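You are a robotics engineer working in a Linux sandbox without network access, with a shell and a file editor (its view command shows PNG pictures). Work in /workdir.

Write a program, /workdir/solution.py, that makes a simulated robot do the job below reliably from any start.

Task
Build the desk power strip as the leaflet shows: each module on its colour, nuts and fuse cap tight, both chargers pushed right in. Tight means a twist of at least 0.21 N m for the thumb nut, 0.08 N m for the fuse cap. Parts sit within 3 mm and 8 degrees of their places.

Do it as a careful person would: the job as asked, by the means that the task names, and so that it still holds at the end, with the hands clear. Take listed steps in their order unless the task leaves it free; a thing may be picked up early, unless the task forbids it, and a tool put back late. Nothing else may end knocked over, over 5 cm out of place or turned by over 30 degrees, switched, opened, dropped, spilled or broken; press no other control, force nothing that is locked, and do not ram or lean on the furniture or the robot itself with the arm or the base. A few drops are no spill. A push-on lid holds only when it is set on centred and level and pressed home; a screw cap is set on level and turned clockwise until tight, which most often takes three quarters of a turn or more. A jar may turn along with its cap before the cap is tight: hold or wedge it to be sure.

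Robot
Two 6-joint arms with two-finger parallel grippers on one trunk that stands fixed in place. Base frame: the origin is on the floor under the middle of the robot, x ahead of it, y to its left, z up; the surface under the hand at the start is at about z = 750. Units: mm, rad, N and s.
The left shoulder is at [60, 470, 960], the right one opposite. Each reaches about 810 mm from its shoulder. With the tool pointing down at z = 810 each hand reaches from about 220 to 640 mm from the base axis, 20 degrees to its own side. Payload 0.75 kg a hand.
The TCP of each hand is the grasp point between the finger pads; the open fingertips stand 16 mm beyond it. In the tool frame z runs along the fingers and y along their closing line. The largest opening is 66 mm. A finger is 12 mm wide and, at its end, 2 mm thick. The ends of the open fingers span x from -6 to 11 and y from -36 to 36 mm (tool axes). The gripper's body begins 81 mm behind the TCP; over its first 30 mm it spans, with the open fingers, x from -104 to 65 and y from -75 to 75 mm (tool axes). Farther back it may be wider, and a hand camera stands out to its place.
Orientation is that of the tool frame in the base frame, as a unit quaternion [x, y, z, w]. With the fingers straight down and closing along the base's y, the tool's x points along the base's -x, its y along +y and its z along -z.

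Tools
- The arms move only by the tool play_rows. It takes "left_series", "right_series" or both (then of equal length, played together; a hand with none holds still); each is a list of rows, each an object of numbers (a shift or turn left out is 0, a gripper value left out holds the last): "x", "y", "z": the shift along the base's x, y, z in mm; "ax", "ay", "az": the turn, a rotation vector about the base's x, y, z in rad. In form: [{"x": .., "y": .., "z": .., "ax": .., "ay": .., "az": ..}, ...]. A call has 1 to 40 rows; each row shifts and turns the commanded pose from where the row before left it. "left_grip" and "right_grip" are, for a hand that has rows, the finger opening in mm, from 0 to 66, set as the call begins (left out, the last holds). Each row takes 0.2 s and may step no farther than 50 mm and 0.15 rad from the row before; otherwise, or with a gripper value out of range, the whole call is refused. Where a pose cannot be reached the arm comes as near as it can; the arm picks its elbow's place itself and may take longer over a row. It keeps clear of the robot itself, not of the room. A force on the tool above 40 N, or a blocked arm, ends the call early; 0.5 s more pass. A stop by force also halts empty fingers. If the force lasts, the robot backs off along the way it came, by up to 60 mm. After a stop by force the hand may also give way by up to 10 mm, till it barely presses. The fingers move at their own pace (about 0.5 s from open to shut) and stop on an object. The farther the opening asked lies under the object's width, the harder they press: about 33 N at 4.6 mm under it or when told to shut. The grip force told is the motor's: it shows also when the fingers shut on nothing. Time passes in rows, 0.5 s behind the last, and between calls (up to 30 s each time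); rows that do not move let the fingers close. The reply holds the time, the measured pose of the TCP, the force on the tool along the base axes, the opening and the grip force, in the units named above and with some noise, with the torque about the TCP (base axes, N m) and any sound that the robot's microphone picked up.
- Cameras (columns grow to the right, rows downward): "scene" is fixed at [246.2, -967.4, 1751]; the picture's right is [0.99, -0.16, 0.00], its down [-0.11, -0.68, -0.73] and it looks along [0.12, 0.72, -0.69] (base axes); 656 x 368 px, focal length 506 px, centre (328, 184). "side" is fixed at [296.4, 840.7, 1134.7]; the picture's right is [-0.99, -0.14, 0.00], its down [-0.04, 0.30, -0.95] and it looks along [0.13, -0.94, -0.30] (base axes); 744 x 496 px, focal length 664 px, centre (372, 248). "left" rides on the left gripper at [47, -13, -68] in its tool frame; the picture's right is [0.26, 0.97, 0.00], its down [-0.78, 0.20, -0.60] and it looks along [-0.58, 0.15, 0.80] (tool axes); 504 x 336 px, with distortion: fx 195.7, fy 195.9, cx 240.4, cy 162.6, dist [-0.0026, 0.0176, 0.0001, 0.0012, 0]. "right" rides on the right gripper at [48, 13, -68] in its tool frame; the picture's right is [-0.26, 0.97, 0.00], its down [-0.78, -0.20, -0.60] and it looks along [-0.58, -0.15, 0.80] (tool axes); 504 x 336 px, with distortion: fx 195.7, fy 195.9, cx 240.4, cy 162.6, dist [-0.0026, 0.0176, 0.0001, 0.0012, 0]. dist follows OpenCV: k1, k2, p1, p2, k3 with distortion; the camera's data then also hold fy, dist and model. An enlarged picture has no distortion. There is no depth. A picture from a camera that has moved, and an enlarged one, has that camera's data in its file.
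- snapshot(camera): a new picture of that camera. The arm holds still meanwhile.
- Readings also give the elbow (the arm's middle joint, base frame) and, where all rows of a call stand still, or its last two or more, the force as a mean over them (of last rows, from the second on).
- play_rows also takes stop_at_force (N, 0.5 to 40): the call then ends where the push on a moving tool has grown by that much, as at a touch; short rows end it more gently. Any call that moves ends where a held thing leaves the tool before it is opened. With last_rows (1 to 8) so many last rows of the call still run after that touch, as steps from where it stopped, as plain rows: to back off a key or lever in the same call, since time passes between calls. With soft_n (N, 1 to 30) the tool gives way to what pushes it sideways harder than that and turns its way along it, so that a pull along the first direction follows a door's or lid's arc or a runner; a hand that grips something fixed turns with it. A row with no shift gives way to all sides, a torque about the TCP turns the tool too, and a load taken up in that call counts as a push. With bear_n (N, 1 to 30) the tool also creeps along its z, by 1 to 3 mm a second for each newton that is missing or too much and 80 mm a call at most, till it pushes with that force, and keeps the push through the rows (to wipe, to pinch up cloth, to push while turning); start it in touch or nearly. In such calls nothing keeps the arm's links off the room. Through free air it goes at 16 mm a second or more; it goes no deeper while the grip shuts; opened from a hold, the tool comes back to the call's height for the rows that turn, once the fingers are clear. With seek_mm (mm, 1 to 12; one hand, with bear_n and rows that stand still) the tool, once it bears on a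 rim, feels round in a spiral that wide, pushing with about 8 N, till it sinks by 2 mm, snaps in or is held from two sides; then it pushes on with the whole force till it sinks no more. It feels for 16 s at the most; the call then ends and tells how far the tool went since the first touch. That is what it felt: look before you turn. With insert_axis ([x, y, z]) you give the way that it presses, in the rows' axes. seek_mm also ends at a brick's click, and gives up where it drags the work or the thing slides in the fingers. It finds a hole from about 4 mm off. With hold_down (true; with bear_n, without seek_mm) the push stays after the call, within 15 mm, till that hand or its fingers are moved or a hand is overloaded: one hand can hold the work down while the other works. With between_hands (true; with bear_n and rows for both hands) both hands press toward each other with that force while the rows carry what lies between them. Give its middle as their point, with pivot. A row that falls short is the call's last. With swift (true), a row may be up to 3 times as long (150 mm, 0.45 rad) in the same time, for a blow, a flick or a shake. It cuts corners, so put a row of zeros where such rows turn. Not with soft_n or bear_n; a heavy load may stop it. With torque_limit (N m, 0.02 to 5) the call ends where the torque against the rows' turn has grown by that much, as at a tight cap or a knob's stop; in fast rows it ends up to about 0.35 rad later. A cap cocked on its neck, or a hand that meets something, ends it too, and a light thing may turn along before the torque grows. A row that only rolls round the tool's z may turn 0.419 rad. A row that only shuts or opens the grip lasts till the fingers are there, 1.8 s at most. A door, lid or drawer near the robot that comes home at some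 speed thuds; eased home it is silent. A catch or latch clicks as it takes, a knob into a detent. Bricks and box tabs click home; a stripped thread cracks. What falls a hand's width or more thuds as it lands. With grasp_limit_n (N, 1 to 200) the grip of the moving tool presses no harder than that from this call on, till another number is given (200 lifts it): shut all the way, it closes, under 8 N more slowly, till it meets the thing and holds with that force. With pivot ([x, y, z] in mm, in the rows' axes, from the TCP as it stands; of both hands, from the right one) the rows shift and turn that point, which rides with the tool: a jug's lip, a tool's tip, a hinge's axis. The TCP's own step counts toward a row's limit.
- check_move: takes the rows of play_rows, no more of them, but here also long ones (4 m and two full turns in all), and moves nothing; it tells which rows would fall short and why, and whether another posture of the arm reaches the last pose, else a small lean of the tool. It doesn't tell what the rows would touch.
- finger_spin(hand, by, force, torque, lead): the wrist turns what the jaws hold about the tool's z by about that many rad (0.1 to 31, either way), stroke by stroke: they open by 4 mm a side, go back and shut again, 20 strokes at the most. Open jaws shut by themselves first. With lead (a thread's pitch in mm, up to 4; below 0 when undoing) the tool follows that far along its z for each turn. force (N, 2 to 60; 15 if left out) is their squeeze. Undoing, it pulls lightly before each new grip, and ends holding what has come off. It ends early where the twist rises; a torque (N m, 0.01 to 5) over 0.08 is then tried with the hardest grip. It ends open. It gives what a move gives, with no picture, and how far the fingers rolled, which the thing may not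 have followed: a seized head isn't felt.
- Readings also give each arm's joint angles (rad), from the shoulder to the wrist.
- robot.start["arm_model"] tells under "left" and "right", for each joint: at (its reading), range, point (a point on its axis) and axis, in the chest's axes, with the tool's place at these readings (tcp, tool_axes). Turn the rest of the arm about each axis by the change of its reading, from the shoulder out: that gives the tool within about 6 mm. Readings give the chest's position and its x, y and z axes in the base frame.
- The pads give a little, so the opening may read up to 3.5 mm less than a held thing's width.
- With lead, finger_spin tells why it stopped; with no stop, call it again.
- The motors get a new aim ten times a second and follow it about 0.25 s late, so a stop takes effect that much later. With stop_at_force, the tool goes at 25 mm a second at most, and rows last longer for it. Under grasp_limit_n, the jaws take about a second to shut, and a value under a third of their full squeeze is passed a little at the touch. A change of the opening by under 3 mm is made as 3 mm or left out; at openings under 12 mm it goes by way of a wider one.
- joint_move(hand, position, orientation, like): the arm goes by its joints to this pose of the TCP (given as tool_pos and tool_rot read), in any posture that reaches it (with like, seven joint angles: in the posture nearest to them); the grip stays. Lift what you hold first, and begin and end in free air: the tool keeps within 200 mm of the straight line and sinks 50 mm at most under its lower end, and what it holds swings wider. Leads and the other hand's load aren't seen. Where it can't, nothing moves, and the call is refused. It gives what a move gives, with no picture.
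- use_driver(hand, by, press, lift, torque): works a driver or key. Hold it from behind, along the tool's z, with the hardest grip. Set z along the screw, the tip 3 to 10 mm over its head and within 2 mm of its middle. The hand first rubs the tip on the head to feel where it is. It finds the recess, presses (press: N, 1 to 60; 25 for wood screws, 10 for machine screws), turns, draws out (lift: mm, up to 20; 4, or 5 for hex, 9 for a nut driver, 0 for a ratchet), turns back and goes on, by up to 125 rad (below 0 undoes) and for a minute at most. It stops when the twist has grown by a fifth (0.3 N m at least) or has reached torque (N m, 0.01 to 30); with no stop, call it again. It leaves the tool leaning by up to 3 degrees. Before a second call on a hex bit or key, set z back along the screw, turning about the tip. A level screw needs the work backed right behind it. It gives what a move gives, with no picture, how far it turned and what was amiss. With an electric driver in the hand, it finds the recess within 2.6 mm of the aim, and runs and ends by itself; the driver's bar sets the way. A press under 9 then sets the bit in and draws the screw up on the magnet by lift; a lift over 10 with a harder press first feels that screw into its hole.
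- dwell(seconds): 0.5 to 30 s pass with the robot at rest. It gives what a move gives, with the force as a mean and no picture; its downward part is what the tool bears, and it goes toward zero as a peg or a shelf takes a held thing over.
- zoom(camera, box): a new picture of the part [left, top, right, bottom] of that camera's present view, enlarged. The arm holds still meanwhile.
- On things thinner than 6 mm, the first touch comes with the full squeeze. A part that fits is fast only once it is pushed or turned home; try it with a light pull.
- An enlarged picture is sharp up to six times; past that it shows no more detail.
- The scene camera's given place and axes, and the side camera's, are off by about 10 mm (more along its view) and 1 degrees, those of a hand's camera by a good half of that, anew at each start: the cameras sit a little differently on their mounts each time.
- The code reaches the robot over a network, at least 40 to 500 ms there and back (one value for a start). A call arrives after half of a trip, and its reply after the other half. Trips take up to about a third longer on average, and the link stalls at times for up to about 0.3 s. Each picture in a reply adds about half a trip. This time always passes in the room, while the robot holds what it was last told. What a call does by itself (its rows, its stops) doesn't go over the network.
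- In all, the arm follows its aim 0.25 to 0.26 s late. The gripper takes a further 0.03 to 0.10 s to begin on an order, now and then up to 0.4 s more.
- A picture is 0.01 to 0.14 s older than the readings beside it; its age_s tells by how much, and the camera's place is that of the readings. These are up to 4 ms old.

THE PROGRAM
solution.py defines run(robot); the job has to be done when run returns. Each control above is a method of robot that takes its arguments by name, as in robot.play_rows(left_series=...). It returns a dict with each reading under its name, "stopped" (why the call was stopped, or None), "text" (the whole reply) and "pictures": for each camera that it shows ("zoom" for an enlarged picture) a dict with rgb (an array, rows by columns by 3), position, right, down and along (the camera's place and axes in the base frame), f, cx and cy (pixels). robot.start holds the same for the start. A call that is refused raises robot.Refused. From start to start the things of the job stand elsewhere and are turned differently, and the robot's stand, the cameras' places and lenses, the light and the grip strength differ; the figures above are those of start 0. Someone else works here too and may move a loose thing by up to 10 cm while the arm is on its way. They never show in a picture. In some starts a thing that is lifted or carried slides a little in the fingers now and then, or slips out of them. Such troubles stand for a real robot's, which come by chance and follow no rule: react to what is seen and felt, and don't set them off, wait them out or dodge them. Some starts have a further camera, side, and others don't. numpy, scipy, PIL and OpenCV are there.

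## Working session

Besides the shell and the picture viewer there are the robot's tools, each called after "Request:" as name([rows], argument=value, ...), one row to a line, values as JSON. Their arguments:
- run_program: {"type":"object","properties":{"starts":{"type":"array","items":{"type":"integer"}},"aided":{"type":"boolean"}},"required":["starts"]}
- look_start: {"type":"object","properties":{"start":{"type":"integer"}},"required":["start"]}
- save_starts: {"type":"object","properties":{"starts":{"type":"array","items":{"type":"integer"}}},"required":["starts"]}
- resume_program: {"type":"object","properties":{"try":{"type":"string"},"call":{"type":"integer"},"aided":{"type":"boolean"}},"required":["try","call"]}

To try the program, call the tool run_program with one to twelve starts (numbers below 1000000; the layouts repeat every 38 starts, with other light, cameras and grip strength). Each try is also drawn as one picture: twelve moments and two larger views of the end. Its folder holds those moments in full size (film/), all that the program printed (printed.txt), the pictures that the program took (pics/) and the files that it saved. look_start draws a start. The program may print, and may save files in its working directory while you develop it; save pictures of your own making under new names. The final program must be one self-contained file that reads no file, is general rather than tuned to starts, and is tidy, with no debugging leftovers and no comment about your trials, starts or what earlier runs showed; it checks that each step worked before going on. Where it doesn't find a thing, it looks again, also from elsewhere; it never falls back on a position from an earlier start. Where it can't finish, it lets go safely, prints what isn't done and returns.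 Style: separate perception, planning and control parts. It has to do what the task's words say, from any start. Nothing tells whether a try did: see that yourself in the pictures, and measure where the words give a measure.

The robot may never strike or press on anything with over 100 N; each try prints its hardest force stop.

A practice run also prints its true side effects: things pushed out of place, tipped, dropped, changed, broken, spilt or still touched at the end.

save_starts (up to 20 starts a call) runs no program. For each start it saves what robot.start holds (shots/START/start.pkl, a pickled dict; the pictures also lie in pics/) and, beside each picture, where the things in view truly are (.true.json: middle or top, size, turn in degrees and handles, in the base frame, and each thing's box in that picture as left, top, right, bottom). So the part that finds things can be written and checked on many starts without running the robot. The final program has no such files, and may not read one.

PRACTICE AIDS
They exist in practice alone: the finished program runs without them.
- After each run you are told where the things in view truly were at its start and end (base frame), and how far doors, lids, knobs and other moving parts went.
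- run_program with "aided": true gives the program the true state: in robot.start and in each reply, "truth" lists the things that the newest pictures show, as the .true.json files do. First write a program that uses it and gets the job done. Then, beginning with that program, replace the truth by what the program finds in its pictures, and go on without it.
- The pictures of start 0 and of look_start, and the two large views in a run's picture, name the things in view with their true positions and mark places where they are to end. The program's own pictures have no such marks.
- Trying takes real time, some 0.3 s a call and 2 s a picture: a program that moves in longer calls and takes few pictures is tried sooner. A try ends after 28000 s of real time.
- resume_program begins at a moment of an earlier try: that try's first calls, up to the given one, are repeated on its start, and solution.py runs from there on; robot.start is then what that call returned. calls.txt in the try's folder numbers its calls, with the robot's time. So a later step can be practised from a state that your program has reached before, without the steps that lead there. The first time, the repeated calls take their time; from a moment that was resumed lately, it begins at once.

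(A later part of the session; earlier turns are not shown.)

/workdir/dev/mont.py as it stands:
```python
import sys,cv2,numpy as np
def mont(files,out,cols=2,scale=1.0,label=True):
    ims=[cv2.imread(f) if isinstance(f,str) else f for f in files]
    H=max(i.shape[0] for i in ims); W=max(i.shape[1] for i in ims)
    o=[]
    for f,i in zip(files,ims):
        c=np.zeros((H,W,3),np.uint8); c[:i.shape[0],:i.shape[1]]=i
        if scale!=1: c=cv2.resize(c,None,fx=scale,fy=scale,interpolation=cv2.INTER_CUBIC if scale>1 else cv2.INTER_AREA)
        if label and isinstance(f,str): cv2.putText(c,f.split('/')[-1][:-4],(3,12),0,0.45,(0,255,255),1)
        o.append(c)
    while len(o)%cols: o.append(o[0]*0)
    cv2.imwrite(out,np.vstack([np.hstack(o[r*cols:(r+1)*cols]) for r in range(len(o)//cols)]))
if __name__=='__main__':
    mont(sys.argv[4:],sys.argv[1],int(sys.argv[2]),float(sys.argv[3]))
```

```bash
cd /workdir; cat src/j_stance.py src/k_hand.py src/m_cell.py src/n_survey.py
```

```text
# ======================================================================================
# Planning: where a hand stands to look, to turn a screw part, and to hold the strip down.
# ======================================================================================

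DOWN = np.diag([-1.0, 1.0, -1.0])
SIGHT_MARK = np.array([12.0, 0.0, 22.0])
FINGERTIP = np.array([3.3, 0.0, 16.0])


def leaned(roll, lean, sideways):
    """The tool's rotation: down, rolled, then leaned ahead and to the side by so many degrees."""
    return rot((sideways * DEG, -lean * DEG, 0)) @ about_z(roll * DEG) @ DOWN


ATTITUDES = np.array([pose(rotation=leaned(roll, lean, sideways)) for roll in range(-150, 181, 30)
                      for lean in (-30, -15, 0, 15, 30, 45, 60) for sideways in (-50, -33, -16, 0, 16, 33, 50)])


def ahead_of(side, point):
    """The frame at a point whose x leads level away from the shoulder."""
    return flat_pose(*point, math.atan2(*(point - SHOULDER[side])[1::-1]))


def watching(mount, distance):
    """The shift of the tool off a target that its camera is to see just beyond the fingertips."""
    eye = mount[:3, 3]
    return pose(-eye - distance * unit(SIGHT_MARK - eye))


def vantage(side, mount, point, wishes, distances, obstacles, screens):
    """A pose from which the hand's camera sees a point past the screens, nearly from a wished direction."""
    tools = np.concatenate([ahead_of(side, point) @ ATTITUDES @ watching(mount, far) for far in distances])
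    eyes = (tools @ mount)[:, :3, 3]
    astray = np.arccos(np.clip(unit(eyes - point) @ np.transpose(wishes), -1, 1)).min(1)
    costs = 4 * astray ** 2 + np.linalg.norm(eyes - point, axis=1) / 300 + 0.3 * strain(side, tools, 15)
    ball, best = around(point, 7.0), (np.inf, None)
    for k in np.argsort(costs)[:min(250, np.isfinite(costs).sum())]:
        if costs[k] >= best[0]:
            break
        hidden = np.zeros(len(ball), bool)
        for shape, T in screens:
            hidden |= shape.hides(apply(inverse(T), ball), apply(inverse(T), eyes[k]), 0.0)
        cost = costs[k] + 4 * hidden.mean()
        if cost < best[0] and clearance(arm_bodies(side, joints_for(side, tools[k]), OPEN), obstacles, 25.0) > 20:
            best = cost, tools[k]
    return best[1]


# A hand's grasp on a screw part, and the spins of that grasp at which a stroke begins and ends.
Stroke = collections.namedtuple("Stroke", "side grasp first last")
STROKE_SPARE = 10.0


def best_stroke(part, obstacles):
    """The longest clockwise stroke with the least lean that a hand can make on a part, or None."""
    step, best = 5 * DEG, (0.0, None)
    spins = np.array([turn(-EZ * k * step) for k in range(72)])
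    for side, grasp in itertools.product(SIDES, GRASPS[part.kind][:9]):
        tools = part.pose @ spins @ grasp.tool
        fine = np.isfinite(strain(side, tools, 3) + strain(side, pose(20 * EZ) @ tools))
        weight = 1 / (1 + ((math.pi - tilt_of(grasp.tool)) / 0.25) ** 2)
        if fine.sum() * weight > best[0]:
            for k in np.flatnonzero(fine):
                fine[k] = clearance(gripper_bodies(side, tools[k], grasp.width + STROKE_SPARE), obstacles, 4.0) > 2
            for first in np.flatnonzero(fine & ~np.roll(fine, 1)):
                count = min(np.roll(fine, -first).argmin() - 2, 62)
                if count * weight > best[0]:
                    best = count * weight, Stroke(side, grasp, -(first + 0.5) * step, -(first + 0.5 + count) * step)
    return best[1]


def pressing_pose(side, points, obstacles):
    """The pose in which a shut hand best presses down on one of the points, or None."""
    tools = np.concatenate([ahead_of(side, point) @ ATTITUDES for point in points]) @ pose(-FINGERTIP)
    lean = np.arccos(np.clip(-tools[:, 2, 2], -1, 1))
    costs = np.where(lean < 40 * DEG, 6 * lean ** 2 + strain(side, tools, 8) + strain(side, pose(HOVER * EZ) @ tools), np.inf)
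    for k in np.argsort(costs)[:min(150, np.isfinite(costs).sum())]:
        if clearance(arm_bodies(side, joints_for(side, shifted(tools[k], 8 * EZ)), 0.0), obstacles, 6.0) > 4:
            return tools[k]
    return None


# ======================================================================================
# Control: one arm, moved by its true pose.
# ======================================================================================

class Trouble(Exception):
    """A step did not work."""


class Link:
    """The robot and its latest readings."""

    def __init__(self, robot):
        self.robot = robot
        self.readings = dict(robot.start)

    def call(self, name, **arguments):
        try:
            reply = getattr(self.robot, name)(**arguments)
        except self.robot.Refused as refusal:
            raise Trouble(f"{name} was refused: {refusal}") from refusal
        self.readings.update((key, value) for key, value in reply.items() if key != "pictures")
        return reply


def as_row(step):
    return dict(zip(("x", "y", "z", "ax", "ay", "az"), map(float, step)))


class Hand:
    """An arm. Its soft joints rest off their aim by a sag, give or take the slack of their friction."""

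    SAG = np.array([0.0, -2.7, -1.1, -12.0, -4.0, 0.0]) * 1e-3
    SLACK = np.array([2.4, 3.5, 6.0, 1.5, 1.7, 2.4]) * 1e-3
    LOADED_SLACK = np.array([0.0, 1.25, 0.0, 2.0, 2.0, 0.0]) * 1e-3

    def __init__(self, side, link, rig):
        self.side, self.link, self.rig = side, link, rig
        self.load, self.grip, self.width = None, None, None
        self.forget_aim()

    def reading(self, name):
        return self.link.readings[f"{self.side}_{name}"]

    @property
    def read_joints(self):
        return joints_for(self.side, tool_reading(self.link.readings, self.side))

    @read_joints.setter
    def read_joints(self, q):
        T = forward(self.side, q)
        self.link.readings[self.side + "_tool_pos"] = T[:3, 3]
        self.link.readings[self.side + "_tool_rot"] = Rotation.from_matrix(T[:3, :3]).as_quat()

    @property
    def joints(self):
        return self.read_joints + self.rig.zeros(self.side)

    @property
    def pose(self):
        return forward(self.side, self.joints)

    @property
    def opening(self):
        return self.reading("opening")

    def bodies(self, q=None):
        """The arm and its load at these joint angles, or as they stand."""
        q = self.joints if q is None else q
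        load = [(self.load.shape, forward(self.side, q) @ self.grip)] if self.load else []
        return arm_bodies(self.side, q, self.opening) + load

    def looseness(self, q):
        """The sag and the slack of the joints at these angles."""
        torques = weight_torques(self.side, q)
        return self.SAG * torques, self.SLACK + self.LOADED_SLACK * np.abs(torques)

    def rows(self, way, pace, extra=0.0):
        """The rows that take the joints along the way, each pulled through its slack, and the aims."""
        last = self.joints
        sag, slack = self.looseness(last)
        side = np.clip((self.aim - self.read_joints - sag) / slack, -1, 1)
        aims = [self.aim]
        for q in way:
            side = np.clip(side + (q - last) / 0.003, -1, 1)
            last = q
            sag, slack = self.looseness(q)
            aims.append(q - self.rig.zeros(self.side) + sag + side * slack + extra)
        aims = np.array(aims)
        aims[:, 2] = np.maximum(aims[:, 2], ELBOW_BEND + 0.15)
        poses = [forward(self.side, aim) for aim in aims]
        steps = np.array([difference(b, a) for a, b in zip(poses, poses[1:])])
        lengths = np.maximum(np.linalg.norm(steps[:, :3], axis=1) / pace, np.linalg.norm(steps[:, 3:], axis=1) / 0.12)
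        marks = np.r_[0, np.cumsum(lengths + 1e-9)]
        count = math.ceil(marks[-1])
        shares = np.arange(1, count + 1) / count
        if count > 3:
            count = math.ceil(1.2 * count)
            shares = np.arange(1, count + 1) / count
            shares = np.interp(shares, (0, 0.15, 0.85, 1), (0, 0.08, 0.92, 1))
        aims = np.array([np.interp(shares * marks[-1], marks, column) for column in aims.T]).T
        poses = poses[:1] + [forward(self.side, aim) for aim in aims]
        return [as_row(difference(b, a)) for a, b in zip(poses, poses[1:])], aims

    def play_rows(self, rows, **options):
        """One call of the robot. Raises Trouble where the load has gone."""
        reply = self.link.call("play_rows", **{self.side + "_series": rows}, **options)
        if reply["stopped"]:
            self.forget_aim()
        if self.load and ("left the tool" in (reply["stopped"] or "") or not self.pinches(self.width)):
            self.forget_aim()
            part = self.give_up_load()
            part.sure = False
            raise Trouble(f"the {part.kind} has left the {self.side} hand")
        return reply

    def follow(self, way, pace=30.0, touching=False, extra=0.0, **options):
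        """Moves the joints along the way. Returns why the robot stopped early, if it did."""
        start = self.joints
        rows, aims = self.rows(way, pace, extra)
        for first in range(0, len(rows), 40):
            stopped = self.play_rows(rows[first:first + 40], **options)["stopped"]
            if stopped:
                return stopped
        self.aim = aims[-1]
        if not touching:
            self.correct_aim(way[-1] - (way[-2] if len(way) > 1 else start), way[-1] - start)
        return None

    def correct_aim(self, last_step, whole_way):
        """In free air, a joint that was driven far rests at the end of its slack, and any within it."""
        sag, slack = self.looseness(self.joints)
        middle = self.read_joints + sag
        driven = (np.abs(last_step) > 0.006) & (last_step * whole_way > 0)
        self.aim = np.where(driven, middle + np.sign(last_step) * slack,
                            np.clip(self.aim, middle - slack, middle + slack))

    def forget_aim(self):
        """After the robot has moved by itself, its aim is taken to lie where the arm rests."""
        self.aim = self.read_joints + self.looseness(self.joints)[0]

    def glide(self, goal, pace=15.0, **options):
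        """Moves the tool straight to the goal."""
        return self.follow([joints_for(self.side, T) for T in between(self.pose, goal)], pace, **options)

    def rise(self, by=HOVER):
        self.glide(drawn_in(self.side, shifted(self.pose, by * EZ), 2.0))

    def stand(self, rows, **options):
        return self.play_rows([as_row(np.zeros(6))] * rows, **options)

    def set_opening(self, opening, rows=2):
        self.stand(rows, **{self.side + "_grip": float(np.clip(opening, 0, OPEN))})

    def pinches(self, width):
        return width - 4.5 < self.opening < width + 2.0

    def shut_on(self, width):
        """Shuts the jaws and tells whether they hold something of that width."""
        self.set_opening(0, 3)
        if self.opening > width + 2.0 or self.reading("grip_force") < 10:
            self.stand(3)
        return self.pinches(width)

    def take_load(self, part, width):
        self.load, self.grip, self.width = part, inverse(self.pose) @ part.pose, width

    def give_up_load(self):
        part, self.load = self.load, None
        part.pose = self.pose @ self.grip
        return part


# ======================================================================================
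# The work cell: both hands, the cameras, and what is known of the room.
# ======================================================================================

class Cell:
    def __init__(self, robot):
        self.link = Link(robot)
        self.rig = Rig(robot.start)
        self.hands = {side: Hand(side, self.link, self.rig) for side in SIDES}
        self.fixed_cameras = [name for name in ("scene", "side") if name in robot.start["pictures"]]
        self.first_views = [self.rig.view(picture, name, robot.start)
                            for name, picture in robot.start["pictures"].items() if name in Rig.BLOCKS]
        self.frames = {view.camera: view for view in self.first_views}
        self.board, self.housing = Part("board"), Part("housing")
        self.parts, self.pockets = [], {}
        self.explored = False

    def other(self, hand):
        return self.hands[OTHER[hand.side]]

    def nearer_hand(self, point):
        return min(self.hands.values(), key=lambda hand: norm(SHOULDER[hand.side] - point))

    def fitted(self):
        return [part for part in self.parts if part.seat is not None]

    def free_seats(self, kind):
        """The places along the housing that still lack a part of this kind."""
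        mate = FITTINGS[kind].mate
        xs = [0.0] if kind == "cover" else [-STUD_X, STUD_X] if kind == "nut" else self.pockets[mate or kind]
        return [x for x in xs if not any(part.kind == kind and abs(part.seat[0] - x) < 10 for part in self.fitted())]

    def strip(self, *but):
        """The housing with what is fitted to it, as one shape."""
        shape = Shape()
        shape.join(self.housing.shape, np.zeros(3))
        for part in self.fitted():
            if part not in but:
                shape.join(part.shape, part.seat)
        return shape

    def move_housing(self, T):
        self.housing.pose = flat_pose(T[0, 3], T[1, 3], BOARD_Z, yaw_of(T))
        for part in self.fitted():
            part.pose = self.housing.pose @ pose(part.seat)

    def holder(self, part):
        return next((hand for hand in self.hands.values() if hand.load is part), None)

    def things(self, *but):
        """The bodies of the kit where they are, but for these parts."""
        for hand in self.hands.values():
            if hand.load:
                hand.load.pose = hand.pose @ hand.grip
        return [part.body for part in [self.board, self.housing] + self.parts
                if part.pose is not None and part not in but]

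    def room(self):
        """What the hands must keep clear of besides the kit and the arms."""
        shapes = (TABLE, LEAFLET, BACKDROP) + (() if self.explored else (UNEXPLORED,))
        return [(shape, self.board.pose) for shape in shapes] + [TRUNK]

    def obstacles(self, hand, *but):
        other = self.other(hand)
        return (self.room() + self.things(hand.load, *but) + [FEET[other.side]]
                + arm_bodies(other.side, other.joints, other.opening))

    def travel(self, hand, goal, **options):
        """Takes a hand through free air to a pose."""
        way = free_way(hand.side, hand.joints, joints_for(hand.side, goal), hand.bodies, self.obstacles(hand))
        if way is None:
            raise Trouble(f"no free way for the {hand.side} hand")
        stopped = hand.follow(way, 30.0 if hand.load else 42.0, **options)
        if stopped:
            raise Trouble(f"the {hand.side} hand was stopped on its way: {stopped}")

    def park(self, hand):
        """Takes a hand out of the other's way."""
        goal = pose((340, OUTWARD[hand.side] * 490, 1010), DOWN)
        if norm(hand.pose[:3, 3] - goal[:3, 3]) > 30:
            self.travel(hand, goal)

    def picture(self, camera, points=None):
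        """A new view from a camera: the whole of it, or enlarged to take in the points."""
        if points is None:
            picture = self.link.call("snapshot", camera=camera)["pictures"][camera]
        else:
            frame = copy.copy(self.frames[camera])
            if camera in SIDES:
                frame.pose = self.hands[camera].pose @ self.rig.mount(camera)
            else:
                self.rig.place(frame)
            pixels = np.clip(frame.project(points), 0, frame.size)
            size = frame.size * np.clip((np.ptp(pixels, axis=0) / frame.size).max(), 1 / 6, 1)
            corner = np.clip((pixels.min(0) + pixels.max(0) - size) / 2, 0, frame.size - size)
            box = [int(edge) for edge in np.r_[corner, corner + size]]
            picture = self.link.call("zoom", camera=camera, box=box)["pictures"]["zoom"]
        view = self.rig.view(picture, camera, self.link.readings)
        if camera in SIDES:
            self.hands[camera].read_joints = view.joints[camera]
        return view


# ======================================================================================
# The survey: look at the board from many sides and learn what the readings are off by.
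# ======================================================================================

# Where to look (along the board toward the hand's own end, across it), from how far,
# and the tool's roll, lean and sideways lean in degrees.
SURVEY = ((120, 20, 320, 0, -10, 0), (330, 60, 290, 45, 0, 0), (330, 60, 260, -55, 15, 0),
          (220, 60, 230, -110, 10, 20), (60, -70, 270, -70, 0, 0), (20, 35, 270, 0, 40, 0),
          (-30, -50, 280, 50, 15, 0), (110, 35, 220, 105, 20, -20), (300, 70, 250, 100, -10, 10),
          (170, 35, 210, 10, 0, -25), (150, 35, 220, -30, 30, 25))


def survey(cell):
    """Calibrates the rig on the board and the housing, and returns the views that were taken."""
    rig, locks, views = cell.rig, [], []
    cell.board.pose = rough_board(cell.first_views)

    def lock(view):
        sure = sum(other.camera == view.camera for other, _ in locks) > 2 or view.camera not in SIDES
        found = lock_on_kit(view, cell.board.pose, (4 if sure else 9) * DEG)
        if found is not None:
            locks.append((view, found))
            cell.board.pose = rig.agree_with(locks, cell.board.pose)

    for view in sorted(cell.first_views, key=lambda view: view.camera in SIDES):
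        lock(view)
    for side in ("right", "left"):
        hand, sign = cell.hands[side], OUTWARD[side]
        cell.park(cell.other(hand))
        for along, across, distance, roll, lean, sideways in SURVEY:
            target = apply(cell.board.pose, (-sign * along, across, 20))
            attitude = ahead_of(side, target) @ pose(rotation=leaned(sign * roll, lean, sign * sideways))
            goal = drawn_in(side, attitude @ watching(rig.mount(side), distance), 25.0)
            if strain(side, goal) < np.inf and clearance(hand.bodies(joints_for(side, goal)), cell.obstacles(hand)) > 15:
                cell.travel(hand, goal)
                views.append(cell.picture(side))
                lock(views[-1])
        if sum(view.camera == side for view, _ in locks) < 5:
            raise Trouble(f"the {side} hand's camera did not make out the board")
    cell.park(cell.hands["left"])
    corners = [(x, y, 0) for x in (-500, 500) for y in (-200, 240)]
    for camera in cell.fixed_cameras:
        views.append(cell.picture(camera, apply(cell.board.pose, corners)))
        lock(views[-1])
    cell.housing.pose = cell.board.pose @ pose(ON_BOARD["housing"])
    for reach in (7, 5, 3.5, 2.5, 2.5):
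        support = rig.adjust(views, [cell.board, cell.housing], reach)
    if support < 0.5:
        raise Trouble("the pictures do not agree on the board")
    cell.housing.sure = True
    return views
```

```bash
cd /workdir; cat src/o_look.py src/p_handle.py
```

```text
# ======================================================================================
# Looking: the hands carry their cameras about to keep what is known of the kit up to date.
# ======================================================================================

KIT = [kind for kind, xs in POCKETS.items() for _ in xs] + ["cover", "nut", "nut", "fuse", "cap", "charger", "charger"]
CLOSE, WIDE = (180, 230, 300, 380, 480), (280, 340, 420)
ON_BOARD_SIGMA, STRIP_SIGMA = (3, 3, 0.8, 0.01, 0.01, 0.08), (2, 2, 1.5, 0.003, 0.003, 0.01)
SEEN, WELL_SEEN = 0.48, 0.62


def all_round(elevation):
    return [direction(heading * DEG, elevation * DEG) for heading in range(0, 360, 20)]


def post(cell, hand, point, wishes, distances, screens, keep_off=()):
    """Takes an empty hand to where its camera sees a point. Tells whether there is such a place."""
    obstacles = cell.obstacles(hand) + [(UNEXPLORED, cell.board.pose), *keep_off]
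    goal = vantage(hand.side, cell.rig.mount(hand.side), point, wishes, distances, obstacles, screens)
    if goal is not None:
        if hand.opening < OPEN - 4:
            hand.set_opening(OPEN)
        cell.travel(hand, goal)
    return goal is not None


def glance(cell, point, wishes, radius=None, but=None):
    """A view of a point by the nearer hand: a wide one, or a close one of so much around it."""
    hand = cell.nearer_hand(point)
    cell.park(cell.other(hand))
    if not post(cell, hand, point, wishes, CLOSE if radius else WIDE, cell.things(but)):
        raise Trouble("there is no place to look from")
    return cell.picture(hand.side, around(point, radius) if radius else None)


def two_glances(cell, point, radius=None, but=None, wishes=None):
    """Two views of a point from different sides."""
    first = glance(cell, point, wishes or all_round(58), radius, but)
    heading = math.atan2(*(first.eye - point)[1::-1])
    beside = [direction(heading + turned * DEG, 52 * DEG) for turned in (-150, -110, -75, 75, 110, 150)]
    return [first, glance(cell, point, beside, radius, but)]


def note(cell, part, sighting):
    """Takes a sighting as a part's pose; it is sure if the part is well seen lying flat."""
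    flat = laid_flat(part.kind, sighting.pose, cell.board.pose)
    part.pose = trued(part.kind, sighting.pose) if flat is None else flat
    part.sure = flat is not None and sighting.score > WELL_SEEN and part.kind != "cap"


def find_among(cell, parts, views):
    """Finds as many of these parts in the views as they show, and returns the rest."""
    missing = list(parts)
    for sighting in find_parts([part.kind for part in parts], views, cell.board.pose, cell.things(cell.board, *parts)):
        part = next(part for part in missing if part.kind == sighting.kind)
        note(cell, part, sighting)
        missing.remove(part)
    return missing


def take_stock(cell, views):
    """Finds the pockets' colours and all the parts in the survey's views."""
    cell.pockets = pocket_places([view for view in views if view.camera in SIDES], cell.housing.pose)
    cell.parts = [Part(kind) for kind in KIT]
    cover, fuse = (cell.parts[KIT.index(kind)] for kind in ("cover", "fuse"))
    cover.pose = cell.board.pose @ pose(ON_BOARD["cover"])
    cover.sure = find_long(cell, cover, best_views(views, cover.middle, [], 5), 20, 0.06)
    stand = apply(cell.board.pose, (*STANDS["fuse"][0], 16))
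    in_stand = identify("fuse", stand, views, cell.board.pose, cell.things(cell.board), True)
    if in_stand.score > SEEN:
        note(cell, fuse, in_stand)
    find_among(cell, [part for part in cell.parts if part.pose is None], views)
    cell.explored = True


def find_long(cell, part, views, spread, sweep):
    """Finds the housing or the cover, lying flat within so far of where it was. Tells whether it did."""
    strip = part is cell.housing
    shape, others = (cell.strip(), cell.things(part, *cell.fitted())) if strip else (part.shape, cell.things(part))
    start = flat_pose(*part.pose[:2, 3], BOARD_Z, yaw_of(part.pose))
    fit = track(shape, start, views, (4, 4, 0.5, 0.002, 0.002, 0.02), spread, sweep, others)
    if fit.support > SEEN and strip:
        cell.move_housing(fit.pose)
    elif fit.support > SEEN:
        part.pose = fit.pose
    return fit.support > SEEN


def relocate_long(cell, part):
    """Looks at the housing or the cover from both ends and finds it anew."""
    views = [glance(cell, apply(part.pose, (x, 0, 70)), all_round(70), but=part) for x in (-130, 130)]
    part.sure = any(find_long(cell, part, views, *scope) for scope in ((20, 0.06), (60, 0.2), (120, 0.6)))
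    if not part.sure:
        raise Trouble(f"the {part.kind} is not to be found")


def inspect(cell, part):
    """Looks closely at the place where a part is thought to be, and makes sure of its pose if it is there."""
    others = cell.things(cell.board, part)
    point = np.r_[part.middle[:2], min(part.middle[2], top_at(part.middle, others, cell.board.pose) + 16)]
    views = two_glances(cell, point, 62, part)
    sighting = identify(part.kind, point, views, cell.board.pose, others, True)
    if sighting.score < 0.7:
        sighting = max(sighting, identify(part.kind, point, views, cell.board.pose, others, False),
                       key=lambda sighting: sighting.score)
    if sighting.score < 0.53 or overlaps((part.shape, sighting.pose), others):
        return
    note(cell, part, sighting)
    if part.kind == "cap":
        ends = [unit(sign * part.pose[:3, 2] + 0.9 * EZ) for sign in (-1, 1) if sign * part.pose[2, 2] > -0.7]
        views = [glance(cell, part.middle, [end], 35, part) for end in ends]
        T = cap_right_way(part.pose, views, others)
        if T is None:
            raise Trouble("the cap's open end is not to be made out")
        part.pose = trued("cap", T)
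    part.sure = True


def search(cell, part):
    """Looks for a part round its last place, then all over the board. Tells whether it turned up."""
    places = [apply(cell.board.pose, (x, 0, 70)) for x in (-330, -110, 110, 330)]
    rounds = [places] if part.pose is None else [[np.r_[part.middle[:2], BOARD_Z + 70]], places]
    views, cell.explored = [], False
    try:
        for points in rounds:
            for point in points:
                views += two_glances(cell, point, but=part)
            if not find_among(cell, [part], views):
                return True
        return False
    finally:
        cell.explored = True


def locate(cell, part):
    """Makes sure of a loose part's pose."""
    if not part.sure and part.kind == "cover":
        relocate_long(cell, part)
    if not part.sure and part.pose is not None:
        inspect(cell, part)
    if not part.sure and search(cell, part) and not part.sure:
        inspect(cell, part)
    if not part.sure:
        raise Trouble(f"the {part.kind} is not to be found")


def field_of(part, tool):
    """What a picture has to take in of a part that a hand at this pose is to hold."""
    if part.kind == "cover":
        return around(apply(tool, PAD), 110)
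    return around(part.middle, part.shape.radius + 22)


def sight_loose(cell, hand, part, grasp):
    """Follows a part that lies before the hand."""
    view = cell.picture(hand.side, field_of(part, part.pose @ grasp.tool))
    others = cell.things(part)
    flat = laid_flat(part.kind, part.pose, cell.board.pose) is not None
    spun = part.kind in ROUND and abs(part.pose[2, 2]) > 0.95
    sigma, sweep = (ON_BOARD_SIGMA if flat else (3, 3, 1.5, 0.04, 0.04, 0.08)), 0.0 if spun else 8 / part.shape.radius
    fit = track(part.shape, part.pose, [view], sigma, 14, sweep, others, apply(grasp.tool, PAD))
    if credit(part.kind, fit, [view], others) < SEEN:
        part.sure = False
        raise Trouble(f"the {part.kind} is not where it was")
    part.pose = fit.pose


def sight_load(cell, hand, views=None):
    """Follows the part that a hand holds: it may have slid and turned between the pads."""
    part = hand.load
    others = cell.things(part)
    views = views or [cell.picture(hand.side, field_of(part, hand.pose))]
    tool = cell.rig.tool(views[0], hand.side)
    fit = track(part.shape, tool @ hand.grip, views, (2, 2, 1, 0.03, 0.03, 0.06), 9, 0.25, others,
                apply(inverse(hand.grip), PAD), tool[:3, [2, 0, 1]])
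    part.sure = fit.support > SEEN and fit.count > 20
    if not part.sure:
        raise Trouble(f"the {part.kind} is not in the fingers as it was")
    hand.grip = inverse(tool) @ fit.pose


def sight_strip(cell, view, x, mate=None, but=None, axes=np.eye(3)):
    """The housing's pose as a view shows it at this place along it, true to the mate there."""
    loose = cell.things(cell.housing, *[part for part in cell.fitted() if part is not but])
    fit = track(cell.strip(but), cell.housing.pose, [view], STRIP_SIGMA, 14, 0.04, loose, (x, 0, 45), axes)
    if fit.support < SEEN:
        cell.housing.sure = False
        raise Trouble("the housing is not where it was")
    if mate is None:
        return fit.pose
    at = pose((x, 0, 0 if mate == "stud" else POCKET_FLOOR))
    screens = [(part.shape, fit.pose @ pose(part.seat)) for part in cell.fitted()
               if part is not but and norm(part.seat - at[:3, 3]) > 5]
    near = fit_pose(SHAPES[mate], fit.pose @ at, [view], (0.7, 0.7, 0.3, 0.002, 0.002, 0.005), 1.5,
                    loose + screens, (0, 0, 55 - at[2, 3]))
    return near.pose @ inverse(at) if near.support > SEEN else fit.pose


def sight_fitted(cell, view, part, play=1.0):
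    """A fitted part's shift off its seat as the view shows it, or None if the part isn't seen there."""
    frame = sight_strip(cell, view, part.seat[0], but=part)
    cell.move_housing(frame)
    others = [(cell.strip(part), frame)] + cell.things(cell.housing, *cell.fitted())
    fit = fit_pose(part.shape, frame @ pose(part.seat), [view], (0.6, 0.6, play, 0.004, 0.004, 0.01), 1 + play, others)
    return apply(inverse(frame), fit.pose[:3, 3]) - part.seat if credit(part.kind, fit, [view], others) > SEEN else None


# ======================================================================================
# Handling: picking a part up, laying it down, and passing it to the other hand.
# ======================================================================================

def pick(cell, hand, part, step):
    """Picks a part up, unless it turns out to lie so differently that a new plan is needed."""
    grasp, part.pose = step.grasp, step.pose
    hand.set_opening(grasp.width + step.spare)
    cell.travel(hand, shifted(part.pose @ grasp.tool, HOVER * EZ))
    for height in (20, 8):
        sight_loose(cell, hand, part, grasp)
        moved = difference(part.pose @ grasp.tool, step.pose @ grasp.tool)
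        if norm(moved[:3]) > 6 or norm(moved[3:]) > 0.15:
            hand.rise(25 - height)
            return
        hand.glide(shifted(part.pose @ grasp.tool, height * EZ), 10)
    stopped = hand.glide(part.pose @ grasp.tool, 6)
    if stopped or difference(hand.pose, part.pose @ grasp.tool)[2] > 4 or not hand.shut_on(grasp.width):
        part.sure = False
        raise Trouble(f"the fingers missed the {part.kind}")
    hand.take_load(part, grasp.width)
    hand.glide(shifted(hand.pose, 14 * EZ), 7, touching=True)
    hand.rise(HOVER - 14)
    sight_load(cell, hand)


def let_go(hand, spare):
    """Opens the jaws round the load and lifts them off it."""
    part = hand.give_up_load()
    hand.set_opening(hand.width + spare, 3)
    hand.glide(shifted(hand.pose, 14 * EZ), 7)
    hand.rise(HOVER - 14)
    return part


def lay(cell, hand, step):
    """Lays the load on the board."""
    cell.travel(hand, shifted(step.pose, 30 * EZ) @ inverse(hand.grip))
    sight_load(cell, hand)
    for height in (14, 5, -1.5):
        hand.glide(shifted(step.pose, height * EZ) @ inverse(hand.grip), 6, touching=height < 0)
    part = let_go(hand, step.spare)
    part.pose = pose(np.r_[part.pose[:2, 3], step.pose[2, 3]], step.pose[:3, :3])


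def hand_over(cell, giver, step):
    """Passes the load to the other hand, which closes in on it by its own camera."""
    taker, part, grasp = cell.other(giver), giver.load, step.grasp
    taker.set_opening(grasp.width + step.spare)
    cell.travel(giver, step.pose @ inverse(giver.grip))
    sight_load(cell, giver)
    seen = giver.pose @ giver.grip
    cell.travel(taker, seen @ grasp.tool @ pose(-HOVER * EZ))
    for back in (22, 9, 0):
        view = cell.picture(taker.side, around(apply(seen, part.shape.centre), part.shape.radius + 15))
        fit = track(part.shape, seen, [view], (2, 2, 2, 0.03, 0.03, 0.03), 9, 0.0, axes=view.pose[:3, :3])
        if fit.support < SEEN:
            raise Trouble(f"the {taker.side} hand does not see the {part.kind} in the other")
        seen = fit.pose
        taker.glide(seen @ grasp.tool @ pose(-back * EZ), 6)
    giver.stand(1)
    if not taker.shut_on(grasp.width):
        raise Trouble(f"the {taker.side} hand missed the {part.kind}")
    giver.give_up_load().pose = seen
    taker.take_load(part, grasp.width)
    giver.set_opening(giver.width + step.spare, 3)
    giver.glide(giver.pose @ pose(-HOVER * EZ), 10)
    cell.park(giver)
    sight_load(cell, taker)


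def set_down(cell, hand):
    """Puts down a load however it sits in the fingers."""
    part = hand.load
    things = cell.things(cell.board, part)
    if part.kind == "cover":
        goals = [cell.board.pose @ pose(ON_BOARD["cover"]) @ spin @ inverse(hand.grip) for spin in symmetries("cover")]
    else:
        goals = [ahead_of(hand.side, spot) @ pose(12 * EZ, leaned(0, lean, 0))
                 for lean in (0, 25) for spot in free_spots(cell.board.pose, things)]
    hovers = [shifted(goal, HOVER * EZ) for goal in goals]
    cell.travel(hand, next((T for T in hovers if strain(hand.side, T) < np.inf), hovers[0]))
    hand.stand(16, bear_n=2)
    hand.forget_aim()
    let_go(hand, 12).sure = False


def come_free(cell):
    """After trouble: an empty hand opens, and both draw back from whatever they are near."""
    for hand in sorted(cell.hands.values(), key=lambda hand: hand.load is not None):
        other = cell.other(hand)
        hand.stand(2)
        if not hand.load and hand.opening > 2 and hand.reading("grip_force") > 5:
            hand.set_opening(hand.opening + 9, 3)
        if clearance(hand.bodies(), other.bodies()) < 15:
            hand.glide(drawn_in(hand.side, hand.pose @ pose(-HOVER * EZ), 2.0), 10)
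        if hand.pose[2, 3] < BOARD_Z + 115:
            hand.rise(min(60.0, BOARD_Z + 120 - hand.pose[2, 3]))
```

```bash
cd /workdir; cat src/q_fit.py src/z_run.py dev/job.py dev/lib.py
```

```text
# ======================================================================================
# Fitting: putting a part into its seat, and screwing it tight.
# ======================================================================================

class Insertion:
    """Takes a hand's load down into its seat. For a close fit the other hand watches from the side."""

    def __init__(self, cell, hand, step):
        self.cell, self.hand, self.part, self.spare = cell, hand, hand.load, step.spare
        self.fitting = FITTINGS[self.part.kind]
        self.frame = cell.housing.pose
        self.x = min(cell.free_seats(self.part.kind), key=lambda x: norm(apply(self.frame, x * EX) - step.pose[:3, 3]))
        hand.grip = hand.grip @ inverse(step.pose) @ self.goal(self.fitting.left)
        self.long = self.part.kind == "cover"
        self.near = inverse(hand.grip)[0, 3] if self.long else self.x
        self.far = -math.copysign(STUD_X, self.near) if self.long else self.x
        self.witness = None

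    def goal(self, height):
        return self.frame @ pose((self.x, 0, height))

    def place(self):
        """How far the part is off its seat's axis, and its height."""
        T = inverse(self.goal(0)) @ self.hand.pose @ self.hand.grip
        ends = np.outer((-STUD_X, STUD_X) if self.long else (0,), EX)
        return np.linalg.norm((apply(T, ends) - ends)[:, :2], axis=1).max(), T[2, 3]

    def go(self, height, pace=6.0):
        touching = height < self.fitting.entry
        if self.hand.glide(self.goal(height) @ inverse(self.hand.grip), pace, touching=touching) and not touching:
            raise Trouble(f"the {self.part.kind} met something over its seat")

    def mouth(self, x):
        return apply(self.frame, (x, 0, self.fitting.entry + 4))

    def post_witness(self):
        cell, hand, other = self.cell, self.hand, self.cell.other(self.hand)
        down = arm_bodies(hand.side, joints_for(hand.side, self.goal(self.fitting.entry) @ inverse(hand.grip)), OPEN)
        wishes = [unit(self.frame[:3, 0] * np.sign(self.far) + 0.7 * EZ)] if self.long else all_round(28)
        screens = [body for body in cell.things(self.part) + down[:3]]
        if post(cell, other, self.mouth(self.far) + 4 * EZ, wishes, CLOSE, screens, down):
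            self.witness = other

    def look(self):
        """Fits the strip and the load to new pictures, so that the one is known against the other."""
        cell, hand, mate = self.cell, self.hand, self.fitting.mate
        above = max(0.0, self.place()[1] - self.fitting.entry) / 2 * EZ
        beside = self.witness and cell.picture(self.witness.side, around(self.mouth(self.far) + above, 48))
        own = cell.picture(hand.side, around(self.mouth(self.near) + above, 110 if self.long else 58))
        self.frame = sight_strip(cell, own, self.near, None if self.long else mate)
        cell.move_housing(self.frame)
        if beside:
            beside.move(self.frame @ inverse(sight_strip(cell, beside, self.far, mate, axes=beside.pose[:3, :3])))
        sight_load(cell, hand, [own, beside] if beside else [own])

    def line_up(self):
        """Comes down step by step till the part stands just over its seat."""
        for height in (16, 9, 5):
            self.look()
            self.go(self.fitting.entry + height)
        for _ in range(3):
            self.go(self.fitting.entry + 2.5)
            if self.place()[0] < (0.7 if self.fitting.mate else 1.3):
                break
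            self.go(self.fitting.entry + 6)

    def entered(self):
        off, height = self.place()
        return off < 4.5 and height < self.fitting.entry - 3.5

    def feel_in(self, force):
        reply = self.hand.stand(4, bear_n=force, seek_mm=3.5, insert_axis=[0, 0, -1])
        self.hand.forget_aim()
        return reply["text"]

    def enter(self):
        """Lowers the part into its seat, feeling for the way if need be. Tells whether it is down."""
        fitting = self.fitting
        for depth in (2, 7):
            self.go(fitting.entry - depth, 3.0)
        if self.part.kind == "charger":
            return "snap" in self.feel_in(10)
        if not self.entered() and not self.long:
            self.feel_in(5)
        if not self.entered():
            return False
        self.go(fitting.left - (0 if self.long else 2.5), 4.0)
        self.look()
        return self.place()[1] < fitting.left + 3.5

    def run(self):
        cell, hand, part, fitting = self.cell, self.hand, self.part, self.fitting
        cell.travel(hand, self.goal(fitting.left + HOVER) @ inverse(hand.grip))
        if fitting.mate:
            self.post_witness()
        for _ in range(3):
            self.line_up()
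            if self.enter():
                break
            hand.rise(fitting.entry + 22 - self.place()[1])
        else:
            raise Trouble(f"the {part.kind} does not go into its seat")
        let_go(hand, self.spare)
        part.seat = np.array([self.x, 0, fitting.left if part.kind in THREADS else fitting.rest])
        cell.move_housing(cell.housing.pose)
        views = [cell.picture(hand.side, around(self.mouth(self.near), 110 if self.long else 55))]
        off = sight_fitted(cell, views[0], part)
        if off is None or abs(off[2]) > 3:
            part.seat, part.sure = None, False
            raise Trouble(f"the {part.kind} does not sit right")


# A thread's pitch, the twist that the task asks for, and the twist to aim at, in N m.
Thread = collections.namedtuple("Thread", "pitch tight aim")
THREADS = {"nut": Thread(1.25, 0.21, 0.34), "cap": Thread(1.5, 0.08, 0.2)}


class Screwing:
    """Turns a part that sits on its thread till it is tight, while the other hand holds the strip down."""

    def __init__(self, cell, part):
        self.cell, self.part, self.thread = cell, part, THREADS[part.kind]
        self.stroke = best_stroke(part, cell.room() + cell.things(part))
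        if self.stroke is None:
            raise Trouble(f"no hand can turn the {part.kind}")
        self.hand, self.grasp = cell.hands[self.stroke.side], self.stroke.grasp
        self.axis = part.pose

    def tool(self, spin):
        return self.axis @ turn(EZ * spin) @ self.grasp.tool

    def spin(self):
        """How far round the hand stands."""
        middle = (self.stroke.first + self.stroke.last) / 2
        return middle + wrap(yaw_of(inverse(self.axis) @ self.hand.pose @ inverse(self.grasp.tool)) - middle)

    def sweep(self, end, pitch=0.0, **options):
        """Turns the hand about the part's axis to this spin, sinking with the thread."""
        start = self.spin()
        spins = np.linspace(start, end, math.ceil(abs(end - start) / 0.1) + 2)[1:]
        way = [joints_for(self.hand.side, shifted(self.tool(spin), EZ * (spin - start) * pitch / math.tau)) for spin in spins]
        stopped = self.hand.follow(way, touching=pitch > 0, **options)
        self.sink((start - self.spin()) * pitch / math.tau)
        return stopped

    def sink(self, by):
        by = min(by, self.part.seat[2] - FITTINGS[self.part.kind].rest)
        self.part.seat = self.part.seat - by * EZ
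        self.axis = shifted(self.axis, -by * EZ)

    def hold_down(self):
        cell, holder = self.cell, self.cell.other(self.hand)
        swept = [body for spin in np.linspace(self.stroke.first, self.stroke.last, 9) for lift in (0, HOVER)
                 for body in arm_bodies(self.hand.side, joints_for(self.hand.side, shifted(self.tool(spin), lift * EZ)), OPEN)]
        bars = [x for x in (-112, -56, 0, 56, 112) if abs(x - self.part.seat[0]) > 240]
        points = [apply(cell.housing.pose, (x, 0, HOUSING_TOP + COVER_THICKNESS)) for x in bars]
        goal = pressing_pose(holder.side, points, cell.room() + cell.things() + swept)
        if goal is None:
            cell.park(holder)
            return
        cell.park(self.hand)
        holder.set_opening(0)
        cell.travel(holder, shifted(goal, 30 * EZ))
        for height in (12, 3):
            holder.glide(shifted(goal, height * EZ), 8)
        holder.stand(6, bear_n=9, hold_down=True, insert_axis=[0, 0, -1])
        holder.forget_aim()

    def look(self):
        """Finds the part's axis and height anew."""
        cell, part = self.cell, self.part
        view = cell.picture(self.hand.side, around(apply(self.axis, part.shape.centre), 55))
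        off = sight_fitted(cell, view, part, 3.0)
        if off is None:
            part.seat, part.sure = None, False
            raise Trouble(f"the {part.kind} is not on its thread")
        self.axis = cell.housing.pose @ pose(part.seat + off)
        part.seat = part.seat + off[2] * EZ

    def twist(self):
        tool_z = self.hand.pose[:3, 2]
        return float(self.hand.reading("wrist_torque") @ tool_z / tool_z[2])

    def cinch(self):
        """Turns on in small steps till the twist is at its aim. Tells whether the part is tight."""
        hand, twists = self.hand, []
        small = difference(self.tool(self.spin() - 0.025), self.tool(self.spin()))
        while len(twists) < 16 and max(twists, default=0) < self.thread.aim:
            hand.play_rows([as_row(small), as_row(np.zeros(6)), as_row(np.zeros(6))])
            twists.append(self.twist())
            hand.aim = joints_for(hand.side, nudged(forward(hand.side, hand.aim), small))
        hand.follow([hand.joints], touching=True)
        return max(twists) >= self.thread.aim or np.median(twists[-5:]) > 1.2 * self.thread.tight

    def run(self):
        cell, hand, part, stroke = self.cell, self.hand, self.part, self.stroke
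        self.hold_down()
        hand.set_opening(self.grasp.width + STROKE_SPARE)
        cell.travel(hand, drawn_in(hand.side, shifted(self.tool(stroke.first), HOVER * EZ), 2.0))
        self.look()
        hand.glide(shifted(self.tool(stroke.first), 12 * EZ), 10)
        turned, unseen, tight = 0.0, 0.0, False
        while not tight:
            if turned > 14 * math.tau:
                raise Trouble(f"the {part.kind} does not come tight")
            hand.glide(self.tool(stroke.first), 6)
            if not hand.shut_on(self.grasp.width):
                raise Trouble(f"the fingers missed the {part.kind}")
            tight = bool(self.sweep(stroke.last, self.thread.pitch, torque_limit=0.1)) and self.cinch()
            done = max(stroke.first - self.spin(), 1.0)
            turned, unseen = turned + done, unseen + done
            hand.set_opening(self.grasp.width + STROKE_SPARE)
            if not tight:
                self.sweep(stroke.first)
            if not tight and unseen > 15:
                self.look()
                unseen = 0.0
        hand.rise()
        self.look()
        cell.other(hand).rise()
        if part.seat[2] > FITTINGS[part.kind].rest + 2.8:
            raise Trouble(f"the {part.kind} is stuck short of its seat")
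        part.seat[2], part.tight = FITTINGS[part.kind].rest, True


# ======================================================================================
# The job.
# ======================================================================================

LEAFLET_STEPS = (tuple(POCKETS), ("cover",), ("nut",), ("fuse",), ("cap",), ("charger",))
MOST_TROUBLES = 14


def is_done(part):
    return part.seat is not None and (part.tight or part.kind not in THREADS)


def plan_for(cell, part, spare):
    hand = cell.holder(part)
    things = cell.things(cell.board, part)
    seats = [cell.housing.pose @ pose((x, 0, FITTINGS[part.kind].left)) for x in cell.free_seats(part.kind)]
    held = hand and (hand.side, Grasp(inverse(hand.grip), hand.width))
    return Route(part, held, seats, laying_places(part.kind, cell.board.pose, things),
                 things + [cell.board.body] + cell.room(), spare).plan()


def next_move(cell, parts):
    """The first of the parts for which there is a way to a seat, and the first step of that way."""
    for spare, part in itertools.product((13.0, 6.0), parts):
        if not cell.holder(part):
            locate(cell, part)
        steps = plan_for(cell, part, spare)
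        if steps:
            return part, steps[0]
    parts[0].sure = False
    raise Trouble(f"the hands find no way to take the {parts[0].kind} to its seat")


def advance(cell, parts):
    """Does the next thing that it takes to fit these parts."""
    if not cell.housing.sure and not any(hand.load for hand in cell.hands.values()):
        relocate_long(cell, cell.housing)
    for part in parts:
        if cell.holder(part) and not (part.sure and cell.housing.sure):
            return set_down(cell, cell.holder(part))
        if part.seat is not None:
            return Screwing(cell, part).run()
    part, step = next_move(cell, [part for part in parts if cell.holder(part)] or parts)
    hand = cell.hands[step.side]
    if step.action == "pass":
        return hand_over(cell, cell.other(hand), step)
    cell.park(cell.other(hand))
    if step.action == "pick":
        return pick(cell, hand, part, step)
    if step.action == "lay":
        return lay(cell, hand, step)
    return Insertion(cell, hand, step).run()


def recover(cell):
    for _ in range(3):
        try:
            return come_free(cell)
        except Trouble as trouble:
            print(f"While coming free: {trouble}.")


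def build(cell):
    """Works through the leaflet's steps, trying again after trouble."""
    for kinds in LEAFLET_STEPS:
        troubles = 0
        for moves in itertools.count():
            parts = [part for part in cell.parts if part.kind in kinds and not is_done(part)]
            if not parts:
                break
            if troubles > MOST_TROUBLES or moves > 40 + 10 * len(kinds):
                raise Trouble(f"the {parts[0].kind} could not be fitted")
            try:
                advance(cell, parts)
            except Trouble as trouble:
                print(f"Trying again: {trouble}.")
                troubles += 1
                cell.parts.remove(parts[0])
                cell.parts.append(parts[0])
                recover(cell)


def wind_up(cell):
    """Puts down whatever is still held and takes the hands out of the way."""
    recover(cell)
    for hand in sorted(cell.hands.values(), key=lambda hand: hand.load is not None):
        try:
            if hand.load:
                set_down(cell, hand)
            cell.park(hand)
        except Trouble as trouble:
            print(f"While winding up: {trouble}.")


def run(robot):
    cell = Cell(robot)
    try:
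        take_stock(cell, survey(cell))
        build(cell)
    except Trouble as trouble:
        print(f"Giving up: {trouble}.")
    wind_up(cell)
    left = [part.kind for part in cell.parts if not is_done(part)] if cell.parts else KIT
    print(f"Not done: {', '.join(left)}." if left else "The power strip is built.")


# ---- logging and checkpoints round the real job
D57=np.array((1,1,1,57.3,57.3,57.3)); G=globals(); SPY=[None]
def N(): return SPY[0].n if SPY[0] else 0
def name_of(shape): return next((k for k,v in SHAPES.items() if v is shape),'strip')
def shot(view,shape,T,others,tag):
    im=(255*(view.rgb[...,::-1]/255.)**0.6).astype(np.uint8).copy()
    for p in view.project(visible_edges(view,shape,T,others)[0]):
        if abs(p).max()<5000: cv2.circle(im,tuple(np.round(p*4).astype(int)),2,(255,0,255),-1,cv2.LINE_AA,2)
    os.makedirs('o',exist_ok=True); cv2.imwrite(f'o/{view.n:04d}_{tag}.jpg',im)
def wrap_fn(owner,name,after=None,before=None):
    f=G[name] if owner is None else getattr(owner,name)
    def g(*a,**k):
        if before: before(*a,**k)
        r=f(*a,**k)
        if after: after(r,*a,**k)
        return r
    if owner is None: G[name]=g
    else: setattr(owner,name,g)
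View.n=0
def _pic(v,*a,**k): v.n=N()
wrap_fn(Cell,'picture',_pic)
def _track(f,shape,T,views,sigma,spread,sweep,others=(),centre=None,axes=None):
    c=pose(shape.centre if centre is None else centre); who=sys._getframe(2).f_code.co_name
    log(N(),' ',who,name_of(shape),'+'.join(v.camera[0] for v in views),'d',(difference(f.pose@c,T@c)*D57).round(1),'sup %.2f'%f.support,f.count)
    for v in views[:2]: shot(v,shape,f.pose,others,name_of(shape).replace(' ','')+('' if v is views[0] else '2'))
wrap_fn(None,'track',_track)
def _fit(f,shape,T,views,sigma,reach,others=(),centre=None,*a,**k):
    who=sys._getframe(2).f_code.co_name
    if who in('sight_strip','sight_fitted'):
        c=pose(shape.centre if centre is None else centre)
        log(N(),' ',who,name_of(shape),views[0].camera[0],'d',(difference(f.pose@c,T@c)*D57).round(1)[:3],'sup %.2f'%f.support,f.count); shot(views[0],shape,f.pose,others,'m'+name_of(shape).replace(' ',''))
wrap_fn(None,'fit_pose',_fit)
def _ident(s,kind,point,views,board,others,usual):
    if sys._getframe(2).f_code.co_name=='inspect' and s.pose is not None:
        log(N(),'  inspect',kind,usual,'score %.2f'%s.score,apply(inverse(board),apply(s.pose,SHAPES[kind].centre)).round(0),'tilt %.0f'%(tilt_of(s.pose)/DEG))
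        for v in views: shot(v,SHAPES[kind],s.pose,others,'i%d'%usual)
wrap_fn(None,'identify',_ident)
wrap_fn(None,'find_parts',lambda r,kinds,views,board,o:log(N(),'  found',len(r),'of',len(kinds),[(s.kind,round(float(s.score),2),apply(inverse(board),apply(s.pose,SHAPES[s.kind].centre)).astype(int).tolist(),int(tilt_of(s.pose)/DEG)) for s in r]))
wrap_fn(None,'hollowness',lambda r,*a:r is not None and log(N(),'  hollow %.2f'%r))
wrap_fn(None,'pocket_places',lambda r,*a:log('pockets',r==POCKETS))
def _plan(r,cell,part,spare):
    log(N(),'PLAN',part.kind,spare,apply(inverse(cell.board.pose),part.middle).astype(int),r and ' '.join('%s:%s%.0f/w%.0f'%(s.action,s.side[0],180-tilt_of(s.pose@s.grasp.tool)/DEG,s.grasp.width) for s in r))
wrap_fn(None,'plan_for',_plan)
def _rows(r,hand,rows,**k):
    if r['stopped'] or 'heard' in r['text']: log(N(),'  STOP',hand.side,(r['stopped'] or '')[:110],[l for l in r['text'].split('\n') if 'heard' in l])
wrap_fn(Hand,'play_rows',_rows)
wrap_fn(Hand,'shut_on',lambda r,h,w:(not r or sys._getframe(2).f_code.co_name!='run') and log(N(),'  shut',h.side,w,h.opening,h.reading('grip_force')))
def _go(r,s,height,*a):
    T=inverse(s.goal(0))@s.hand.pose@s.hand.grip
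    log(N(),'  go %.1f'%height,'at',T[:3,3].round(1),(rotvec(T)*57.3).round(1),'off %.1f'%s.place()[0],'Fz',s.hand.reading('ft_force')[2])
wrap_fn(Insertion,'go',_go)
wrap_fn(Insertion,'feel_in',lambda r,s,f:_go(r,s,-1))
wrap_fn(Insertion,'look',lambda r,s:_go(r,s,0))
wrap_fn(Insertion,'post_witness',lambda r,s:log(N(),'  witness',s.witness and (apply(s.witness.pose,s.cell.rig.mount(s.witness.side)[:3,3])-s.mouth(s.far)).round(0)))
wrap_fn(Screwing,'run',before=lambda s:log(N(),'SCREW',s.part.kind,s.stroke.side,'lean %.0f'%(180-tilt_of(s.grasp.tool)/DEG),'%.1f rad'%(s.stroke.first-s.stroke.last)))
wrap_fn(Screwing,'hold_down',lambda r,s:log(N(),'  hold',apply(inverse(s.cell.housing.pose),apply(s.cell.other(s.hand).pose,FINGERTIP)).round(1),'lean %.0f'%(180-tilt_of(s.cell.other(s.hand).pose)/DEG),s.cell.other(s.hand).reading('ft_force')))
wrap_fn(Screwing,'sweep',lambda r,s,end,pitch=0,**k:pitch and log(N(),'  turned %.2f'%(s.stroke.first-s.spin()),'z %.1f'%s.part.seat[2],'tool off',(difference(s.hand.pose,s.tool(s.spin()))*D57).round(1),'open',s.hand.opening,'twist %.2f'%Screwing_twist(s)))
Screwing_twist=Screwing.twist; TW=[]
wrap_fn(Screwing,'twist',lambda r,s:TW.append(round(r,2)))
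wrap_fn(Screwing,'cinch',lambda r,s:(log(N(),'  cinch',r,TW),TW.clear()))
for _n in ('set_down','inspect','search','relocate_long','hand_over','lay'): wrap_fn(None,_n,before=lambda *a,_n=_n:log(N(),_n.upper(),getattr(a[1],'kind','')))
_print=print
def print(*a,**k):
    if 'file' not in k: log(N(),'PRINT',*a)
    _print(*a,**k)
def _checkpoint(cell,parts):
    cell.first_views=[]
    for v in cell.frames.values(): v.rgb=None
    save('c%d'%N(),(cell,N()))
wrap_fn(None,'advance',before=_checkpoint)
_run=run
def run(robot):
    spy=SPY[0]=Spy(robot); t0=time.process_time()
    if RESUME:
        cell,spy.n=load(RESUME,spy); cell.link.robot=spy
        class Made:
            def __new__(c,r): return cell
        G['Cell']=Made; G['survey']=lambda c:None; G['take_stock']=lambda c,v:None
    G['LEAFLET_STEPS']=LEAFLET_STEPS[:UPTO]; G['MOST_TROUBLES']=TROUBLES
    _run(spy)
    _print('calls',spy.n,'cpu %.0f'%(time.process_time()-t0))
import glob,json,pickle,os,sys,time
for _f in sorted(glob.glob('/workdir/src/[a-z]_*.py')): exec(compile(open(_f).read(),_f,'exec'))
from mont import mont
np.set_printoptions(suppress=True,linewidth=200,precision=2)
def load_picture(f):
    j=json.load(open(f[:-4]+'.json')); j['rgb']=cv2.imread(f)[...,::-1].copy(); return j
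def things(i):
    th=[]
    for f in sorted(glob.glob(f'/workdir/shots/{i%38}/pics/*.true.json')):
        for t in json.load(open(f))['things']:
            if 'tilt' in t and all(t['centre']!=u['centre'] for u in th): th.append(t)
    return th
def overlay(view,bodies,z=2,robot=False,gamma=0.7,others=True):
    im=cv2.resize((255*(view.rgb[...,::-1]/255.)**gamma).astype(np.uint8),None,fx=z,fy=z,interpolation=cv2.INTER_CUBIC)
    def dots(P,c):
        for p in (view.project(P)+0.5)*z-0.5:
            if abs(p).max()<5000: cv2.circle(im,tuple(np.round(p*4).astype(int)),3,c,-1,cv2.LINE_AA,2)
    for k,(sh,T) in enumerate(bodies):
        dots(visible_edges(view,sh,T,[b for j,b in enumerate(bodies) if j!=k and others])[0],(255,0,255))
    if robot:
        for sh,T in view.robot: dots(apply(T,sh.skin[np.abs(sh.normals).sum(1)==0]),(0,255,255))
    return im
exec(open('/workdir/dev/harness.py').read().replace("LOG=open('dev.txt','a')","LOG=sys.stdout"))
def calls(run):
    f=open(run+'/log.pkl','rb'); out=[]
    while True:
        try: out.append(pickle.load(f))
        except Exception: return out
def view_at(run,n,cell=None):
    """rebuilds the view of call n"""
    L=calls(run); cs=sorted(int(os.path.basename(f)[1:-4]) for f in glob.glob(run+'/c*.pkl'))
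    if cell is None: cell,_=load(run+'/c%d.pkl'%max(c for c in cs if c<n))
    rd=dict(cell.link.readings)
    for e in L:
        if e['n']<=n: rd.update({k:v for k,v in e.items() if k!='pictures'})
    e=[e for e in L if e['n']==n][0]; cam=e['call'][1]['camera']; pic=dict(list(e['pictures'].values())[0])
    order=[x['n'] for x in L if x['pictures']]
    fs=sorted(glob.glob(run+'/pics/*.png'),key=lambda f:int(os.path.basename(f).split('_')[0]))
    for f in fs:
        j=json.load(open(f[:-4]+'.json'))
        if np.allclose(j['position'],pic['position'],atol=.051) and abs(j['f']-pic['f'])<.06 and abs(j['cx']-pic['cx'])<.06: pic['rgb']=cv2.imread(f)[...,::-1].copy(); break
    v=cell.rig.view(pic,cam,rd); v.n=n; return cell,v
```

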